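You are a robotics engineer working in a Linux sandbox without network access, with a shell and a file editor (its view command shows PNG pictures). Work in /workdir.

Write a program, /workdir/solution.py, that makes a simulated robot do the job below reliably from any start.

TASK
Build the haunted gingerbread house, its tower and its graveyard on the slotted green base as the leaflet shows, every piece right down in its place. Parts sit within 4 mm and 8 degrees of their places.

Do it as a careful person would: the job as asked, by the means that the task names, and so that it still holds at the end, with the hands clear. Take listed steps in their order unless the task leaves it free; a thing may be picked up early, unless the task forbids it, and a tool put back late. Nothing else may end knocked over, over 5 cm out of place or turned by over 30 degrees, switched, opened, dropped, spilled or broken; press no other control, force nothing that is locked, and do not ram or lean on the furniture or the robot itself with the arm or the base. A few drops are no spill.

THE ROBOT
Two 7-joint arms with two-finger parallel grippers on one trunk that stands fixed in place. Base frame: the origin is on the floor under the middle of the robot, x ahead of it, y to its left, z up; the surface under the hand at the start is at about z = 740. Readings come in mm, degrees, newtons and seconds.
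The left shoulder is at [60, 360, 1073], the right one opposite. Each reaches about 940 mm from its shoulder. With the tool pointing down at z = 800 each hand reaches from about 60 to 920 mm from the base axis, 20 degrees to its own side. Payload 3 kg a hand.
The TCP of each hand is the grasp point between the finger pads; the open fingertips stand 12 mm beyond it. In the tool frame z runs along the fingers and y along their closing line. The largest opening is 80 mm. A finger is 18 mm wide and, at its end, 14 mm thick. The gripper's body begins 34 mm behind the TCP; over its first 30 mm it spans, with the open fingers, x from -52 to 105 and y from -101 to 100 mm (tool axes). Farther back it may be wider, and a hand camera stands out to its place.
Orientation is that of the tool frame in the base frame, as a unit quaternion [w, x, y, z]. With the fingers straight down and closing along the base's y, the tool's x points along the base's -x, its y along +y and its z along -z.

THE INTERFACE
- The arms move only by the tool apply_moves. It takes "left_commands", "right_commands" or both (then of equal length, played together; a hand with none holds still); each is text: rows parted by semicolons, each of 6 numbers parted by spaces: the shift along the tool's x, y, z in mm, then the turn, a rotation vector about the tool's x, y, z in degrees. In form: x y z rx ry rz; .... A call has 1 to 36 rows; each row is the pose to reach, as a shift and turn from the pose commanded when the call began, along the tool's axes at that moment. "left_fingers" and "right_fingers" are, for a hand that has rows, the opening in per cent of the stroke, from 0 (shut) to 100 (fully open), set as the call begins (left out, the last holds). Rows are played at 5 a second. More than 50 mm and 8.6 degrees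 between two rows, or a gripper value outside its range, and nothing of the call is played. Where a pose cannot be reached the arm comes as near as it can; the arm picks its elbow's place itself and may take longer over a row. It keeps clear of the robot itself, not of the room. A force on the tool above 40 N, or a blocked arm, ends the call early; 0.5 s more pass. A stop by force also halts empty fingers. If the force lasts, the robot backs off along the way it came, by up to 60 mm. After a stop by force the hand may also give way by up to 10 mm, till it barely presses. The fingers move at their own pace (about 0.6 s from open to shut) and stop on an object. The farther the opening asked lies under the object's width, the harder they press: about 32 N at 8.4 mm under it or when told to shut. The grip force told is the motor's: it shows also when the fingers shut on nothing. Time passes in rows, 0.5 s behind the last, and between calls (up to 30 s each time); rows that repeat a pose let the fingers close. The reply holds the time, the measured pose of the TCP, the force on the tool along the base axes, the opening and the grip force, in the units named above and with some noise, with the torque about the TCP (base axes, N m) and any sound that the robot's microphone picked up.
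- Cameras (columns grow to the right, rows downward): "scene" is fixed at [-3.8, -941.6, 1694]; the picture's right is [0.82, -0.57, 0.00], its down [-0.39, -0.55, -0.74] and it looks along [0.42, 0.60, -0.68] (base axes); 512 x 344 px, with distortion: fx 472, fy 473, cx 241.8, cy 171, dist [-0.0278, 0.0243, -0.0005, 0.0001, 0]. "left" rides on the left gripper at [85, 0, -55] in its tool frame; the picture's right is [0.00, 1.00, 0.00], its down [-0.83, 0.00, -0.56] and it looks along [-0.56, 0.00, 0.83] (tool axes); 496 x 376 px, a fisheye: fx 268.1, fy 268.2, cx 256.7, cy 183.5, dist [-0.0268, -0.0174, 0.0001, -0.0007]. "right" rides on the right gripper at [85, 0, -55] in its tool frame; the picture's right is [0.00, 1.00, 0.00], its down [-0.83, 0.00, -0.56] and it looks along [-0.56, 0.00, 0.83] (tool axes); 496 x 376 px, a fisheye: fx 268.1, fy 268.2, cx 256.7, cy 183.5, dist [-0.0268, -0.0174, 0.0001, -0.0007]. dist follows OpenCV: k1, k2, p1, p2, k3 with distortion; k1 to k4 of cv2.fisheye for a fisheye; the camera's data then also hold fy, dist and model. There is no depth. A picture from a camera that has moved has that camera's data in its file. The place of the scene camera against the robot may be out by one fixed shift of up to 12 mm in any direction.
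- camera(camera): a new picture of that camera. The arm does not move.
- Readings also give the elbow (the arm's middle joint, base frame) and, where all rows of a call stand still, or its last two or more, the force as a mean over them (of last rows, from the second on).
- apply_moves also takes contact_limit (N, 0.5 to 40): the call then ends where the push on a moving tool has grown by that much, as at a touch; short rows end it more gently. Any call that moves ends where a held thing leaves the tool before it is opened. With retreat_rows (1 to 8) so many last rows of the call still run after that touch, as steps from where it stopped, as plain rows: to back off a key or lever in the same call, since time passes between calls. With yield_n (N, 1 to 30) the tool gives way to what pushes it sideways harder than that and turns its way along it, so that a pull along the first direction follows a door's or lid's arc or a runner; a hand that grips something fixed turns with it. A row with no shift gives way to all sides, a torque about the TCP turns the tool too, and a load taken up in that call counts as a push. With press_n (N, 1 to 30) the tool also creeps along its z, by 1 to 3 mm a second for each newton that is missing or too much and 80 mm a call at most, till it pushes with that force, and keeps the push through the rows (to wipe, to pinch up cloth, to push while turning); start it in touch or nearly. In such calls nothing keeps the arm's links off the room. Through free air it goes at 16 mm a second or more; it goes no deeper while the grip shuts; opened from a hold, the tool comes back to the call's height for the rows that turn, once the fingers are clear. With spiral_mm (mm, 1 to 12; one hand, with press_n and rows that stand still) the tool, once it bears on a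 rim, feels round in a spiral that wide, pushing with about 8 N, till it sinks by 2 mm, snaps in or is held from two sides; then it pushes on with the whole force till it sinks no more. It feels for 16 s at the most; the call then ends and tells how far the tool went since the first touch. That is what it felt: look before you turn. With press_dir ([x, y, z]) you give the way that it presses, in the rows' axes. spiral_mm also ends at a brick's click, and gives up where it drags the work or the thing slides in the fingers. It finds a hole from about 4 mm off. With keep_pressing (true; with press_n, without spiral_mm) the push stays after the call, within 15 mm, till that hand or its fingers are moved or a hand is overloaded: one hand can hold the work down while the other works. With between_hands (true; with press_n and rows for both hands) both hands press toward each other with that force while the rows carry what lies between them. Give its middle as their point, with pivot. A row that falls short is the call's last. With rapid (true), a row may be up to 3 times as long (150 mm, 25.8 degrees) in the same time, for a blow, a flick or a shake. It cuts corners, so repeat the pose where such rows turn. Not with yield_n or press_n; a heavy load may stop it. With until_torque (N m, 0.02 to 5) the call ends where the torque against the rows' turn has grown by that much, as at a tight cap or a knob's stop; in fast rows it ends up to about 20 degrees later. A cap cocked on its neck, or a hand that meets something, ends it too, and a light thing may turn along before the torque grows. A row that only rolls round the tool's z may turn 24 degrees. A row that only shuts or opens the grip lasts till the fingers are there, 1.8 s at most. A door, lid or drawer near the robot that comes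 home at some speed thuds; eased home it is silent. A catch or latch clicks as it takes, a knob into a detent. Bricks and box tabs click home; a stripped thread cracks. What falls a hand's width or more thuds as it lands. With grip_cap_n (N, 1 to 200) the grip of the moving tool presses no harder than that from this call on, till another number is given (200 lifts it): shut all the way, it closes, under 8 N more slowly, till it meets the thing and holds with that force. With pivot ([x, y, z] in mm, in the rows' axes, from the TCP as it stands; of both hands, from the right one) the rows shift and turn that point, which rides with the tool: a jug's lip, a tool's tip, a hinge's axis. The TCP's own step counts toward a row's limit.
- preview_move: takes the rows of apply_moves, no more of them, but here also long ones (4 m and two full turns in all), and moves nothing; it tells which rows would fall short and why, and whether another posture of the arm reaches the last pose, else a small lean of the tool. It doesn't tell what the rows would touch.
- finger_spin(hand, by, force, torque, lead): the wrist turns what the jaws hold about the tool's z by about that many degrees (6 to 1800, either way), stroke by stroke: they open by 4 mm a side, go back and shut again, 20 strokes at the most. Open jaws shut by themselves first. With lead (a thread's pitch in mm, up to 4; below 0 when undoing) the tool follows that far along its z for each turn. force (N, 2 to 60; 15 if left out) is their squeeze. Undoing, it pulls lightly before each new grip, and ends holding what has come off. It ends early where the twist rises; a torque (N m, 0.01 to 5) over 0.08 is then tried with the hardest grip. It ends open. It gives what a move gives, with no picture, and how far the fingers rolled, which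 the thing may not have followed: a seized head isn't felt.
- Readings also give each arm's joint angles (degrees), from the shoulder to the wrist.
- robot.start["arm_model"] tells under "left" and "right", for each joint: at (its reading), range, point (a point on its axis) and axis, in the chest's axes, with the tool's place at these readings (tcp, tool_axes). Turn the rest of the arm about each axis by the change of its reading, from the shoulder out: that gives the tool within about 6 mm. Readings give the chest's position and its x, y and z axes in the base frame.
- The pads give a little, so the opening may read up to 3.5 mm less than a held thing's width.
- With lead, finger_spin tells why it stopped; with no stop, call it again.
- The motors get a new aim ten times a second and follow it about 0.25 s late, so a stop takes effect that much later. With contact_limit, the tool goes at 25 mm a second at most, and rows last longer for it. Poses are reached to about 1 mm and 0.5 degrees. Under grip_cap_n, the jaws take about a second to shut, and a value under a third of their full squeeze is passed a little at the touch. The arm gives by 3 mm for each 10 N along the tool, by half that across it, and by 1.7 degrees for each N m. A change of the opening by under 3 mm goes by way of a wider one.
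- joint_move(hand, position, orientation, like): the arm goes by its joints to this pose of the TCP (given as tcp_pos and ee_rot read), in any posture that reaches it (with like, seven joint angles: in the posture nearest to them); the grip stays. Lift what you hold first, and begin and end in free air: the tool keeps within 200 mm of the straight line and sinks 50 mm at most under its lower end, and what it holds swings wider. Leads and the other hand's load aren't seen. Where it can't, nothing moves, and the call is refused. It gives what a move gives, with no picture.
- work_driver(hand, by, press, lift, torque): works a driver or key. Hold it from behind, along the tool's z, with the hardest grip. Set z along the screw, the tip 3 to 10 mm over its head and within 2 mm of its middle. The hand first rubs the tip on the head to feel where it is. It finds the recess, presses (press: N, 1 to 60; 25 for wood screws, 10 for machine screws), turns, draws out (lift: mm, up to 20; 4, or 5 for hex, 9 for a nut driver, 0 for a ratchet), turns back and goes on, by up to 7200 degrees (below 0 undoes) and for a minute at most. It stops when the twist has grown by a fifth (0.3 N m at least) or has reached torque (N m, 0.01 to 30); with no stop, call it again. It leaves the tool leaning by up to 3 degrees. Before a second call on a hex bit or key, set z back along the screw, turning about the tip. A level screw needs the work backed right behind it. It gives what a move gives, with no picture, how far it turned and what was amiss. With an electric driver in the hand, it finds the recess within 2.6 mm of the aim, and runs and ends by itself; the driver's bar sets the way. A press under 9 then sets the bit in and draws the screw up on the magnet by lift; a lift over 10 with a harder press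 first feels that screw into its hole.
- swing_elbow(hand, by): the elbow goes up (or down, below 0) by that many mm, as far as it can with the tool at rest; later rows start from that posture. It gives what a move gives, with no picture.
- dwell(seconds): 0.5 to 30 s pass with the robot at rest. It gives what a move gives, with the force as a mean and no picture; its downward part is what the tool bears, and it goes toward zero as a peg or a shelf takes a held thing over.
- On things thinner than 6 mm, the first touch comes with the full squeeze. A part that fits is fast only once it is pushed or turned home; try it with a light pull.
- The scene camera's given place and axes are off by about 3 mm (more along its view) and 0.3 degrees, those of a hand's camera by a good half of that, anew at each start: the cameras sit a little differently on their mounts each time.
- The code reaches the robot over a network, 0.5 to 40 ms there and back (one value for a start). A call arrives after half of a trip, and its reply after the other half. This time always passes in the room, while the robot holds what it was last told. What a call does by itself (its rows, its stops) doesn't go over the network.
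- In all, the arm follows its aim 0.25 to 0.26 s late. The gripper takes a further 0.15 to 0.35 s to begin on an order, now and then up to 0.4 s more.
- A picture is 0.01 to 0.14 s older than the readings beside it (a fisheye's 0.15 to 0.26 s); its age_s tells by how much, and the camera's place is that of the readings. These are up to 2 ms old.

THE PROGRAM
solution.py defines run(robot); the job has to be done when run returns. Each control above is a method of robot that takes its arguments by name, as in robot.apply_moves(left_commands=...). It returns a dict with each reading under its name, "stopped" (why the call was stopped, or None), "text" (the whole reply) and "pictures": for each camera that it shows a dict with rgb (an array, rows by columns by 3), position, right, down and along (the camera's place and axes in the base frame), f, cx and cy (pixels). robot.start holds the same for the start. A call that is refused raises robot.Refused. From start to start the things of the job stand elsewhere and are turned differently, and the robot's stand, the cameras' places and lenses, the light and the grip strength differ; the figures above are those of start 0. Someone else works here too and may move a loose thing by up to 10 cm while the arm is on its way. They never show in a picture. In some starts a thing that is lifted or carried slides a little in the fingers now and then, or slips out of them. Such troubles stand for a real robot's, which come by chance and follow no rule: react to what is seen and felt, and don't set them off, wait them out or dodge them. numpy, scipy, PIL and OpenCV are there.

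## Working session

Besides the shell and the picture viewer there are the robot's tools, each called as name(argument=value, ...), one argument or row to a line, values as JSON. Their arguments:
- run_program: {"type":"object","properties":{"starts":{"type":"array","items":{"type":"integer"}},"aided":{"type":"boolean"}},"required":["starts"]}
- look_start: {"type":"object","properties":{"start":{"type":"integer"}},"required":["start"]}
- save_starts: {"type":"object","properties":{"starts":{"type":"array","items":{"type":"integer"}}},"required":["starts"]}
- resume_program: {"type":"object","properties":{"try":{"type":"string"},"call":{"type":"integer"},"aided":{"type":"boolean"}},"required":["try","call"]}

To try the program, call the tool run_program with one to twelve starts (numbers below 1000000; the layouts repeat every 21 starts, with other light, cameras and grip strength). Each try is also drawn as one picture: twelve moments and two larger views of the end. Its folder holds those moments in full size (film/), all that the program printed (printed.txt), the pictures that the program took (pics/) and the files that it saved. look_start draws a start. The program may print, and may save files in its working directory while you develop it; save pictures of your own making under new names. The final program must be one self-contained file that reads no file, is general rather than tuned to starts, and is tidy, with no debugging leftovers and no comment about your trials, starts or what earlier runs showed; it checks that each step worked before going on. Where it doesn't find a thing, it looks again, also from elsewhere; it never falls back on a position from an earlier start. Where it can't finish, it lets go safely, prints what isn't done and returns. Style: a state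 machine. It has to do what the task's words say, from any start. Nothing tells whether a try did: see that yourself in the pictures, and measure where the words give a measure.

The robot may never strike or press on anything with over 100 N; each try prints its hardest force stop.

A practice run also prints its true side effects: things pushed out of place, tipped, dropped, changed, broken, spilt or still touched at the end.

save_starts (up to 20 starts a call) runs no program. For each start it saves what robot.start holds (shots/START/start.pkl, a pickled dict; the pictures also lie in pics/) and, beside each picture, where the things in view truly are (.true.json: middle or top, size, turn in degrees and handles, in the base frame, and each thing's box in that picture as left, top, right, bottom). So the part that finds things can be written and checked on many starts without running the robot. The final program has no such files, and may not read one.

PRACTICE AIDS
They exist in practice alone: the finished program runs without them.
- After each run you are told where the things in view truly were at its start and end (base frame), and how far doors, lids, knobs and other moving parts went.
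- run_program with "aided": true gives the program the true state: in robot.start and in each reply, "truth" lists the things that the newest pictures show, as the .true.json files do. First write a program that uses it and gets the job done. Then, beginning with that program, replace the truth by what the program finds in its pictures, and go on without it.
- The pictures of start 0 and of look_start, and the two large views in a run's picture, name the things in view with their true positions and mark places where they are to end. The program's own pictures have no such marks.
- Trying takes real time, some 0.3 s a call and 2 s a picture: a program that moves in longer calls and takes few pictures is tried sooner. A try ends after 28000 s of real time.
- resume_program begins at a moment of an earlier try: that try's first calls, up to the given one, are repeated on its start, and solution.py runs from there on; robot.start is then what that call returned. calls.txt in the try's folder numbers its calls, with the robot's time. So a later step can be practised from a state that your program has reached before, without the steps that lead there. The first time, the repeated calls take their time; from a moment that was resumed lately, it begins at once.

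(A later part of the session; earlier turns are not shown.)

```bash
cd /workdir && ls -la . dev dev/src && wc -l dev/src/*.py && cat dev/build.py
```

```text
.:
total 84
drwxr-xr-x  7 agent agent  4096 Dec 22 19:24 .
drwxr-xr-x 22 root  root   4096 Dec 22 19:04 ..
drwxr-xr-x  3 agent agent  4096 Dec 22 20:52 dev
drwxr-xr-x  2 agent agent  4096 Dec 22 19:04 pics
drwxr-xr-x 33 agent agent  4096 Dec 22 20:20 runs
drwxr-xr-x 42 agent agent  4096 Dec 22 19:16 shots
-rw-r--r--  1 agent agent 46083 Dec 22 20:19 solution.py
drwxr-xr-x  3 agent agent  4096 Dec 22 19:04 start0

dev:
total 23516
drwxr-xr-x 3 agent agent    4096 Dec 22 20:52 .
drwxr-xr-x 7 agent agent    4096 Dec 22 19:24 ..
-rw-r--r-- 1 agent agent 3064769 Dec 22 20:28 a.png
-rw-r--r-- 1 agent agent 1802471 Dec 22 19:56 b.png
-rw-r--r-- 1 agent agent     632 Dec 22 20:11 basemap.py
-rw-r--r-- 1 agent agent     325 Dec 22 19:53 build.py
-rw-r--r-- 1 agent agent 3837267 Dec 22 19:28 c.png
-rw-r--r-- 1 agent agent    2475 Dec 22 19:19 cam.py
-rw-r--r-- 1 agent agent     451 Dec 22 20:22 col1.py
-rw-r--r-- 1 agent agent    1552 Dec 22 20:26 col2.py
-rw-r--r-- 1 agent agent    3140 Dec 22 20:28 data.py
-rw-r--r-- 1 agent agent    2402 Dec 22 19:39 e1.py
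-rw-r--r-- 1 agent agent    1574 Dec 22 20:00 feas.py
-rw-r--r-- 1 agent agent    1061 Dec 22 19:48 held.py
-rw-r--r-- 1 agent agent     743 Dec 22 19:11 lay.py
-rw-r--r-- 1 agent agent     553 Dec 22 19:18 lay2.py
-rw-r--r-- 1 agent agent    1385 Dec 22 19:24 leaf.py
-rw-r--r-- 1 agent agent    1826 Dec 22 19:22 mv.py
-rw-r--r-- 1 agent agent    1543 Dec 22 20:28 pal.py
-rw-r--r-- 1 agent agent    1055 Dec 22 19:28 sheet.py
-rw-r--r-- 1 agent agent 2508016 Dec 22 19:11 sheet_left0.png
-rw-r--r-- 1 agent agent 2456461 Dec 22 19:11 sheet_left1.png
-rw-r--r-- 1 agent agent 2459915 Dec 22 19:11 sheet_right0.png
-rw-r--r-- 1 agent agent 2450362 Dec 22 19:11 sheet_right1.png
-rw-r--r-- 1 agent agent 2706410 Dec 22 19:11 sheet_scene0.png
-rw-r--r-- 1 agent agent 2618691 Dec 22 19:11 sheet_scene1.png
-rw-r--r-- 1 agent agent   60048 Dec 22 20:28 sol.py
drwxr-xr-x 2 agent agent    4096 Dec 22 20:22 src
-rw-r--r-- 1 agent agent    1070 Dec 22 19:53 tw.py
-rw-r--r-- 1 agent agent     658 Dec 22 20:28 v1.py
-rw-r--r-- 1 agent agent    1231 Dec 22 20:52 v2.py
-rw-r--r-- 1 agent agent    1886 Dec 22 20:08 x1.py
-rw-r--r-- 1 agent agent     728 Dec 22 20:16 x2.py

dev/src:
total 84
drwxr-xr-x 2 agent agent  4096 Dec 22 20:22 .
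drwxr-xr-x 3 agent agent  4096 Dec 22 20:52 ..
-rw-r--r-- 1 agent agent  8849 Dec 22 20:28 10_geom.py
-rw-r--r-- 1 agent agent  9373 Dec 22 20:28 20_kit.py
-rw-r--r-- 1 agent agent  9189 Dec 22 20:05 30_arm.py
-rw-r--r-- 1 agent agent  9545 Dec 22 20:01 40_world.py
-rw-r--r-- 1 agent agent  8395 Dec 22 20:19 50_body.py
-rw-r--r-- 1 agent agent 14699 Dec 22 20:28 60_view.py
  218 dev/src/10_geom.py
  197 dev/src/20_kit.py
  165 dev/src/30_arm.py
  183 dev/src/40_world.py
  173 dev/src/50_body.py
  291 dev/src/60_view.py
 1227 total
import glob,sys
src=''.join(open(f).read() for f in sorted(glob.glob('/workdir/dev/src/*.py'))).rstrip()+'\n'
open('/workdir/dev/sol.py','w').write(src)
if len(sys.argv)>1:
    extra=''.join('\n\n'+open(f'/workdir/dev/{a}.py').read() for a in sys.argv[1:] if a!='final')
    open('/workdir/solution.py','w').write(src+extra)
```

```bash
cd /workdir && cat dev/src/0*.py dev/src/10_geom.py dev/src/20_kit.py
```

```text
"""Builds the haunted gingerbread house on its slotted base, in the order of the leaflet.

Every part is modelled as a few convex solids. The models are fitted to the hand cameras'
pictures, grasps are chosen against them, and a state machine (class Builder) takes each part
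from where it is seen to its place. Lengths are in mm, angles in degrees, poses are 4x4 matrices.
"""
from dataclasses import dataclass, field
from enum import Enum, auto
from functools import cache, cached_property, lru_cache
from itertools import product

import cv2
import numpy as np
from scipy.sparse.csgraph import dijkstra
from scipy.spatial import ConvexHull
from scipy.spatial.transform import Rotation

# ----------------------------------------------------------------------------------------------
# Geometry
# ----------------------------------------------------------------------------------------------

UP = np.array([0.0, 0.0, 1.0])


def pose_of(place=(0, 0, 0), rotation=np.eye(3)):
    pose = np.eye(4)
    pose[:3, :3], pose[:3, 3] = rotation, place
    return pose


def shift(x=0.0, y=0.0, z=0.0):
    return pose_of((x, y, z))


def turn(x=0.0, y=0.0, z=0.0):
    """The turn by a rotation vector, as a pose."""
    return pose_of(rotation=Rotation.from_rotvec([x, y, z], degrees=True).as_matrix())


def inverse(pose):
    return np.linalg.inv(pose)


def carry(pose, points):
    """The points, given in the frame of the pose (or of each pose), in the frame outside it."""
    place = pose[:3, 3] if pose.ndim == 2 else pose[..., None, :3, 3]
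    return points @ np.swapaxes(pose[..., :3, :3], -1, -2) + place


def unit(vectors):
    return vectors / np.maximum(np.linalg.norm(vectors, axis=-1, keepdims=True), 1e-9)


def dot(a, b):
    return (a * b).sum(-1)


def rotation_vector(rotation):
    return Rotation.from_matrix(rotation).as_rotvec(degrees=True)


def angle_between(a, b):
    return np.degrees(np.arccos(np.clip(dot(unit(a), unit(b)), -1, 1)))


def yaw_of(pose):
    return np.degrees(np.arctan2(pose[1, 0], pose[0, 0]))


def apart(a, b):
    """The distance and the angle between two poses."""
    return np.linalg.norm(a[:3, 3] - b[:3, 3]), np.linalg.norm(rotation_vector(a[:3, :3].T @ b[:3, :3]))


def along_line(a, b, spacing):
    """Points spread evenly between a and b, and the length that each stands for."""
    length = np.linalg.norm(b - a)
    count = max(1, round(length / spacing))
    return a + np.outer((np.arange(count) + 0.5) / count, b - a), length / count


# A point on an edge: its direction, the normals of the two faces, and the way into the material.
EDGE = np.dtype([("at", float, 3), ("along", float, 3), ("one", float, 3), ("other", float, 3),
                 ("inward", float, 3), ("length", float), ("colour", int)])
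# A point on a face.
SPOT = np.dtype([("at", float, 3), ("normal", float, 3), ("area", float), ("colour", int)])


def edge_points(a, b, one, other, inward, colour, spacing):
    points, length = along_line(a, b, spacing)
    return [(p, unit(b - a), one, other, unit(inward), length, colour) for p in points]


class Solid:
    """A convex piece of one colour."""

    def __init__(self, corners, colour, spacing=3.5):
        hull = ConvexHull(np.array(corners, float))
        self.colour, self.corners = colour, hull.points[hull.vertices]
        self.planes = np.unique(hull.equations.round(4), axis=0)
        edges, spots = [], []
        for i, triangle in enumerate(hull.simplices):
            normal = hull.equations[i, :3]
            for k, j in enumerate(hull.neighbors[i]):
                beside = hull.equations[j, :3]
                if j > i and normal @ beside < 0.9999:
                    a, b = hull.points[np.delete(triangle, k)]
                    edges += edge_points(a, b, normal, beside, -normal - beside, colour, spacing)
            a, b, c = hull.points[triangle]
            area = np.linalg.norm(np.cross(b - a, c - a)) / 2
            count = max(1, round(area / (1.6 * spacing) ** 2))
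            for n in range(count):
                u, v = np.sqrt((n + 0.5) / count), (0.5 + 0.618 * n) % 1
                spots.append((a + u * (b - a + v * (c - b)), normal, area / count, colour))
        self.edges, self.spots = np.array(edges, EDGE), np.array(spots, SPOT)

    def outside(self, points):
        """How far the points lie outside the solid (below zero: inside)."""
        return (points @ self.planes[:, :3].T + self.planes[:, 3]).max(-1)

    def entry(self, eye, rays):
        """How far each ray from the eye runs until it enters the solid (inf if it misses)."""
        slope = rays @ self.planes[:, :3].T
        reach = -(eye @ self.planes[:, :3].T + self.planes[:, 3]) / np.where(slope == 0, 1e-12, slope)
        enter = np.where(slope < 0, reach, 0).max(1)
        return np.where(enter < np.where(slope >= 0, reach, np.inf).min(1), enter, np.inf)


def block(x, y, z, colour, spacing=3.5):
    return Solid(list(product(x, y, z)), colour, spacing)


def square(width, z, colour):
    return block((-width / 2, width / 2), (-width / 2, width / 2), z, colour)


def plate(outline, thickness, colour):
    """A flat piece with this outline in x and z."""
    return Solid([(x, y, z) for x, z in outline for y in (-thickness / 2, thickness / 2)], colour)


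def circle(radius, count=20):
    angles = np.linspace(0, 2 * np.pi, count, endpoint=False)
    return radius * np.column_stack([np.cos(angles), np.sin(angles)])


def lathe(profile, colour):
    """A round piece about z with this profile of radius and height."""
    return Solid([(x, y, z) for radius, z in profile for x, y in circle(radius)], colour)


def rectangle(width, depth):
    return np.array([(-1, -1), (1, -1), (1, 1), (-1, 1)]) * (width / 2, depth / 2)


def slab(x, y, z, rounding, colour):
    """A level board with rounded corners."""
    ring = circle(rounding, 12)
    inner = product((x[0] + rounding, x[1] - rounding), (y[0] + rounding, y[1] - rounding))
    return Solid([(u, v, w) for corner in inner for u, v in ring + corner for w in z], colour, 9)


def rim(outline, middle, colour):
    """The edge points of a level outline that has this colour around it."""
    corners = np.column_stack([outline, np.zeros(len(outline))]) + middle
    edges = []
    for a, b in zip(corners, np.roll(corners, -1, 0)):
        edges += edge_points(a, b, UP, -UP, np.cross(b - a, UP), colour, 6.0)
    return np.array(edges, EDGE)


class Shape:
    """Convex solids that move as one, and rims drawn on them."""

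    def __init__(self, solids, rims=()):
        self.solids = solids
        self.corners = np.concatenate([s.corners for s in solids])
        self.middle = (self.corners.min(0) + self.corners.max(0)) / 2
        self.radius = np.linalg.norm(self.corners - self.middle, axis=1).max()
        edges, spots = np.concatenate([s.edges for s in solids]), np.concatenate([s.spots for s in solids])
        self.spots = spots[self.outside(spots["at"] + 0.3 * spots["normal"]) > 0]
        self.edges = np.concatenate([edges, *rims])
        self.skin = np.concatenate([self.corners, edges["at"], self.spots["at"]])

    def outside(self, points):
        return np.min([s.outside(points) for s in self.solids], axis=0)

    def entry(self, pose, eye, rays):
        """How far each ray runs until it meets the shape at this pose."""
        eye, rays = carry(inverse(pose), eye), rays @ pose[:3, :3]
        reach = np.full(len(rays), np.inf)
        near = np.linalg.norm(np.cross(rays, self.middle - eye), axis=1) < self.radius
        if near.any():
            reach[near] = np.min([s.entry(eye, rays[near]) for s in self.solids], axis=0)
        return reach

    def outline(self, pose, eye):
        """The edge points of the shape at this pose that the eye sees against something else."""
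        eye, edges = carry(inverse(pose), eye), self.edges
        sight = unit(edges["at"] - eye)
        keep = dot(sight, edges["one"]) * dot(sight, edges["other"]) < 0
        edges, sight = edges[keep], sight[keep]
        outward = np.cross(sight, edges["along"])
        edges["length"] *= np.linalg.norm(outward, axis=1)
        outward = -unit(outward) * np.sign(dot(outward, edges["inward"]))[:, None]
        flat = dot(edges["one"], edges["other"]) < -0.999
        beside, reach = unit(edges["at"] + 0.7 * outward - eye), np.linalg.norm(edges["at"] - eye, axis=1)
        keep = np.ones(len(edges), bool)
        for solid in self.solids:
            met = solid.entry(eye, beside)
            hidden = np.where(edges["colour"] == solid.colour, met < np.inf, met < reach + 1)
            keep &= np.where(flat, met > reach - 6, ~hidden)
        edges = edges[keep]
        edges["at"], edges["along"] = carry(pose, edges["at"]), edges["along"] @ pose[:3, :3].T
        edges["inward"] = -outward[keep] @ pose[:3, :3].T
        return edges


# ----------------------------------------------------------------------------------------------
# The kit. A part's frame has z up and its origin where the part's tab or peg meets its body.
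# ----------------------------------------------------------------------------------------------

(GREY, BLUE, WOOD, GREEN, PAPER, BISCUIT, PURPLE, ORANGE, SUGAR, BRICK, STONE, LIQUORICE, YELLOW,
 BLACK) = range(14)

TABLE_Z, RACK_Z, BASE_Z = 740.0, 764.5, 768.0
PEG, PANEL, PLAY = 9.5, 7.0, 1.0


@dataclass(eq=False)
class Kind:
    """A sort of part.
    holds: places for the pads, as (middle, heading of the closing line, its slant, cost).
    peg: the length of its tab, or the sort of its peg.
    sides: in how many headings it has the same form; faces: in how many it also looks the same.
    rests: the tilts at which it can rest. marks: spots of colour that tell its heading."""
    name: str
    shape: Shape
    holds: list
    peg: object = None
    sides: int = 2
    faces: int = 2
    rests: tuple = (0, 90)
    marks: tuple = ()

    def twist(self, steps):
        return turn(z=360 * steps / self.sides)


ACROSS, ALONG, ROUND = 0, 90, 24


def tab(length, colour):
    return block((-length / 2, length / 2), (-PANEL / 2, PANEL / 2), (-PEG, 0), colour)


def round_peg(colour):
    return lathe([(6.0, -PEG), (6.9, 1 - PEG), (6.9, 0)], colour)


def face_holds(*places):
    """Holds across a panel's thickness at these (x, z, cost) and at their mirror images."""
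    return [((side * x, 0, z), ACROSS, 0, cost) for x, z, cost in places for side in {1, -1 if x else 1}]


def middle_holds(heading, *places):
    """Holds on a part's axis at these (z, cost)."""
    return [((0, 0, z), heading, 0, cost) for z, cost in places]


def gable(name, tab_length):
    wall = plate([(-45, 0), (45, 0), (45, 59.5), (0, 104.5), (-45, 59.5)], PANEL, BISCUIT)
    holds = face_holds((0, 84, 0), (0, 91, 0.2), (12, 76, 0.1), (23, 65, 0.1), (34, 52, 0.3), (34, 32, 0.5))
    holds += [((side * 15.2, 0, 77.5), ALONG, side * 22.5, 5) for side in (-1, 1)]
    return Kind(name, Shape([wall, tab(tab_length, BISCUIT)]), holds, tab_length)


def side_wall():
    wall = block((-30.5, 30.5), (-PANEL / 2, PANEL / 2), (0, 58), BISCUIT)
    holds = face_holds((0, 47, 0), (0, 53, 0.2), (20, 48, 0.2), (23, 53, 0.4))
    holds += middle_holds(ALONG, (47, 0.2), (53, 0.3), (32, 0.2))
    return Kind("side wall", Shape([wall, tab(40, BISCUIT)]), holds, 40)


def fence():
    solids = [tab(56, STONE), block((-36.5, 36.5), (-PANEL / 2, PANEL / 2), (0, 7), STONE),
              block((-36.5, 36.5), (-PANEL / 2, PANEL / 2), (14.5, 19), STONE)]
    solids += [plate([(x - 3.5, 7), (x + 3.5, 7), (x + 3.5, 23), (x, 28.5), (x - 3.5, 23)], PANEL, STONE)
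               for x in range(-33, 34, 11)]
    holds = face_holds((0, 14, 0), (0, 20, 0.2), (11, 16, 0.1), (22, 16, 0.2), (27.5, 19, 0.4))
    return Kind("fence", Shape(solids), holds + middle_holds(ALONG, (15, 0.8), (19, 0.9)), 56)


def gravestone():
    head = [(x, 22 + z) for x, z in circle(13, 16) if z > -1] + [(-13, 0), (13, 0)]
    holds = face_holds((0, 20, 0), (0, 27, 0.1), (6, 23, 0.2), (8, 27, 0.3))
    holds += middle_holds(ALONG, (18, 0.1), (25, 0.3))
    holds += [((rise * np.sin(np.radians(slant)), 0, 22 + rise * np.cos(np.radians(slant))), ALONG, slant, 1.0)
              for slant in (-30, -20, 20, 30) for rise in (6,)]
    return Kind("gravestone", Shape([plate(head, PANEL, STONE), tab(16, STONE)]), holds, 16)


def tree():
    solids = [tab(21.5, LIQUORICE), block((-12.5, 12.5), (-PANEL / 2, PANEL / 2), (0, 6), LIQUORICE),
              plate([(-5, 6), (5, 6), (4.2, 79), (0, 82), (-4.2, 79)], PANEL, LIQUORICE)]
    for side in (-1, 1):
        for a, b, radius in (((0, 32), (18, 44), 3), ((18, 44), (20, 58), 3),
                             ((0, 62), (12, 73), 2.6), ((12, 73), (13.5, 87), 2.6)):
            ends = [(side * (x + u), z + v) for x, z in (a, b) for u, v in circle(radius, 8)]
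            solids.append(plate(ends, PANEL, LIQUORICE))
    holds = face_holds((0, 68, 0), (0, 75, 0.2), (0, 58, 0.2)) + middle_holds(ALONG, (81, 0.7), (55, 0.5))
    return Kind("tree", Shape(solids), holds, 21.5)


def roof():
    slopes = [plate([(0, 51.3), (0, 58.6), (side * 58, 3.6), (side * 54.4, 0)], 92, PURPLE) for side in (-1, 1)]
    holds = middle_holds(ACROSS, (68, 0.1), (71, 0.2)) + middle_holds(ALONG, (63, 0), (67, 0.1))
    return Kind("roof", Shape(slopes + [square(22, (48, 73), PURPLE)]), holds, rests=(0,))


def drum(name, radius, height, window_z):
    body = lathe([(radius, 0), (radius, height)], BISCUIT)
    holds = middle_holds(ACROSS, (height - 22, 0), (height - 13, 0.05), (height - 6, 0.3))
    windows = [(carry(turn(z=heading), np.array([0, -radius, window_z])), YELLOW) for heading in (0, 120, 240)]
    return Kind(name, Shape([body, round_peg(BISCUIT)]), holds, "round", ROUND, 3, (0, 90), windows)


def spire():
    solids = [lathe([(20, 0), (21, 5), (19.5, 11), (15, 18), (10.5, 25)], PURPLE),
              lathe([(10.5, 25), (5, 36), (0.8, 48.5)], PURPLE), round_peg(PURPLE)]
    return Kind("spire", Shape(solids), middle_holds(ACROSS, (7, 0), (11, 0.1)), "round", ROUND, ROUND, (0, 31, 116))


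def chimney():
    solids = [square(12, (-PEG, 0), BRICK), square(18, (0, 19.5), BRICK), square(22, (19.5, 24.5), SUGAR)]
    return Kind("chimney", Shape(solids), middle_holds(ACROSS, (17, 0), (22, 0.1)), "square", 4, 4, (0, 84, 180))


def pumpkin():
    solids = [lathe([(7, 0), (12, 3), (14.5, 9), (14.5, 12), (12, 18), (6, 21)], ORANGE), round_peg(ORANGE),
              square(3.5, (21, 26), LIQUORICE)]
    holds = middle_holds(ACROSS, (12, 0), (15, 0.2))
    return Kind("pumpkin", Shape(solids), holds, "round", ROUND, ROUND, (0, 60, 130))


def ghost():
    body = lathe([(14, 0), (13.2, 12), (11.5, 26), (9, 34), (5, 40), (1, 42)], SUGAR)
    holds = middle_holds(ACROSS, (13, 0), (20, 0.1), (27, 0.3))
    face = [(np.array(p), BLACK) for p in ((-4, -10, 29), (4, -10, 29), (0, -12, 21))]
    return Kind("ghost", Shape([body, round_peg(SUGAR)]), holds, "round", ROUND, 1, (0, 96), face)


KINDS = {kind.name: kind for kind in (
    side_wall(), gable("window gable", 70), gable("door gable", 50), roof(), drum("wide drum", 20, 52, 25),
    drum("slim drum", 16, 40, 22), spire(), chimney(), pumpkin(), ghost(), tree(), gravestone(), fence())}


@dataclass
class Place:
    """Where the leaflet puts a part: its pose on the base, or on the part named."""
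    step: int
    kind: str
    pose: np.ndarray
    on: str = "base"
    part: object = None


def leaflet_places():
    return [Place(2, "side wall", shift(-66.5, 30) @ turn(z=90)), Place(2, "side wall", shift(16.5, 30) @ turn(z=90)),
            Place(2, "window gable", shift(-25, 65)), Place(3, "door gable", shift(-25, -5)),
            Place(4, "roof", shift(-25, 30, 53.2)),
            Place(5, "wide drum", shift(72, 42)), Place(5, "slim drum", shift(z=52), "wide drum"),
            Place(6, "spire", shift(z=40), "slim drum"), Place(6, "chimney", shift(z=73), "roof"),
            Place(7, "pumpkin", shift(-66, -40)), Place(7, "ghost", shift(-108, -34)),
            Place(7, "tree", shift(-110, 40)),
            Place(8, "gravestone", shift(32, -36)), Place(8, "gravestone", shift(70, -36)),
            Place(8, "gravestone", shift(108, -36)),
            Place(9, "fence", shift(-90, -76)), Place(9, "fence", shift(70, -76))]


def base_shape():
    """The green base, with its origin in the middle of its top."""
    slots = [(-25, 65, 70, PANEL), (-25, -5, 50, PANEL), (-66.5, 30, PANEL, 40), (16.5, 30, PANEL, 40),
             (-110, 40, 22, PANEL), (32, -36, 16, PANEL), (70, -36, 16, PANEL), (108, -36, 16, PANEL),
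             (-90, -76, 56, PANEL), (70, -76, 56, PANEL)]
    rims = [rim(rectangle(w + PLAY, d + PLAY), (x, y, 0), GREEN) for x, y, w, d in slots]
    rims += [rim(circle(7.5, 10), (x, y, 0), GREEN) for x, y in ((72, 42), (-108, -34), (-66, -40))]
    rims += [rim(rectangle(24, 11), (-25 + 2 * (-1) ** n, -20 - 15 * n, 0.6), GREEN) for n in range(5)]
    return Shape([slab((-142, 142), (-92, 92), (-16, 0), 8, GREEN)], rims)


# The bench is the mat with its two racks; its origin is the mat's middle, level with the racks' tops.
RACK_SLOTS = [("window gable", -215, 100), ("tree", -320, 100), ("door gable", -215, 10), ("side wall", -320, 10),
              ("side wall", -215, -45), ("fence", -320, -45), ("fence", -215, -100),
              ("gravestone", 195, -112), ("gravestone", 253, -112), ("gravestone", 311, -112)]
RACK_HOLES = [("round", 195, 0), ("round", 265, 0), ("round", 335, 0), ("round", 195, -60), ("round", 265, -60),
              ("square", 335, -60)]


def bench_shape():
    slabs = [slab((-385, 385), (-163, 163), (-24.5, -12.5), 5, BLUE), slab((-365, -165), (-125, 120), (-12.5, 0), 6, WOOD),
             slab((165, 365), (-130, 30), (-12.5, 0), 6, WOOD)]
    return Shape(slabs, [rim(circle(7.5, 10) if peg == "round" else rectangle(13, 13), (x, y, 0), WOOD)
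                         for peg, x, y in RACK_HOLES])


def leaflet_shape():
    """The leaning sheet, with its origin in the middle of its foot."""
    sheet = [(x, y + thick, z) for x in (-210, 210) for y, z in ((0, 2), (142, 264)) for thick in (0, 3)]
    return Shape([Solid(sheet, PAPER, 9)])


BASE, BENCH, LEAFLET = base_shape(), bench_shape(), leaflet_shape()

cat: 'dev/src/0*.py': No such file or directory
```

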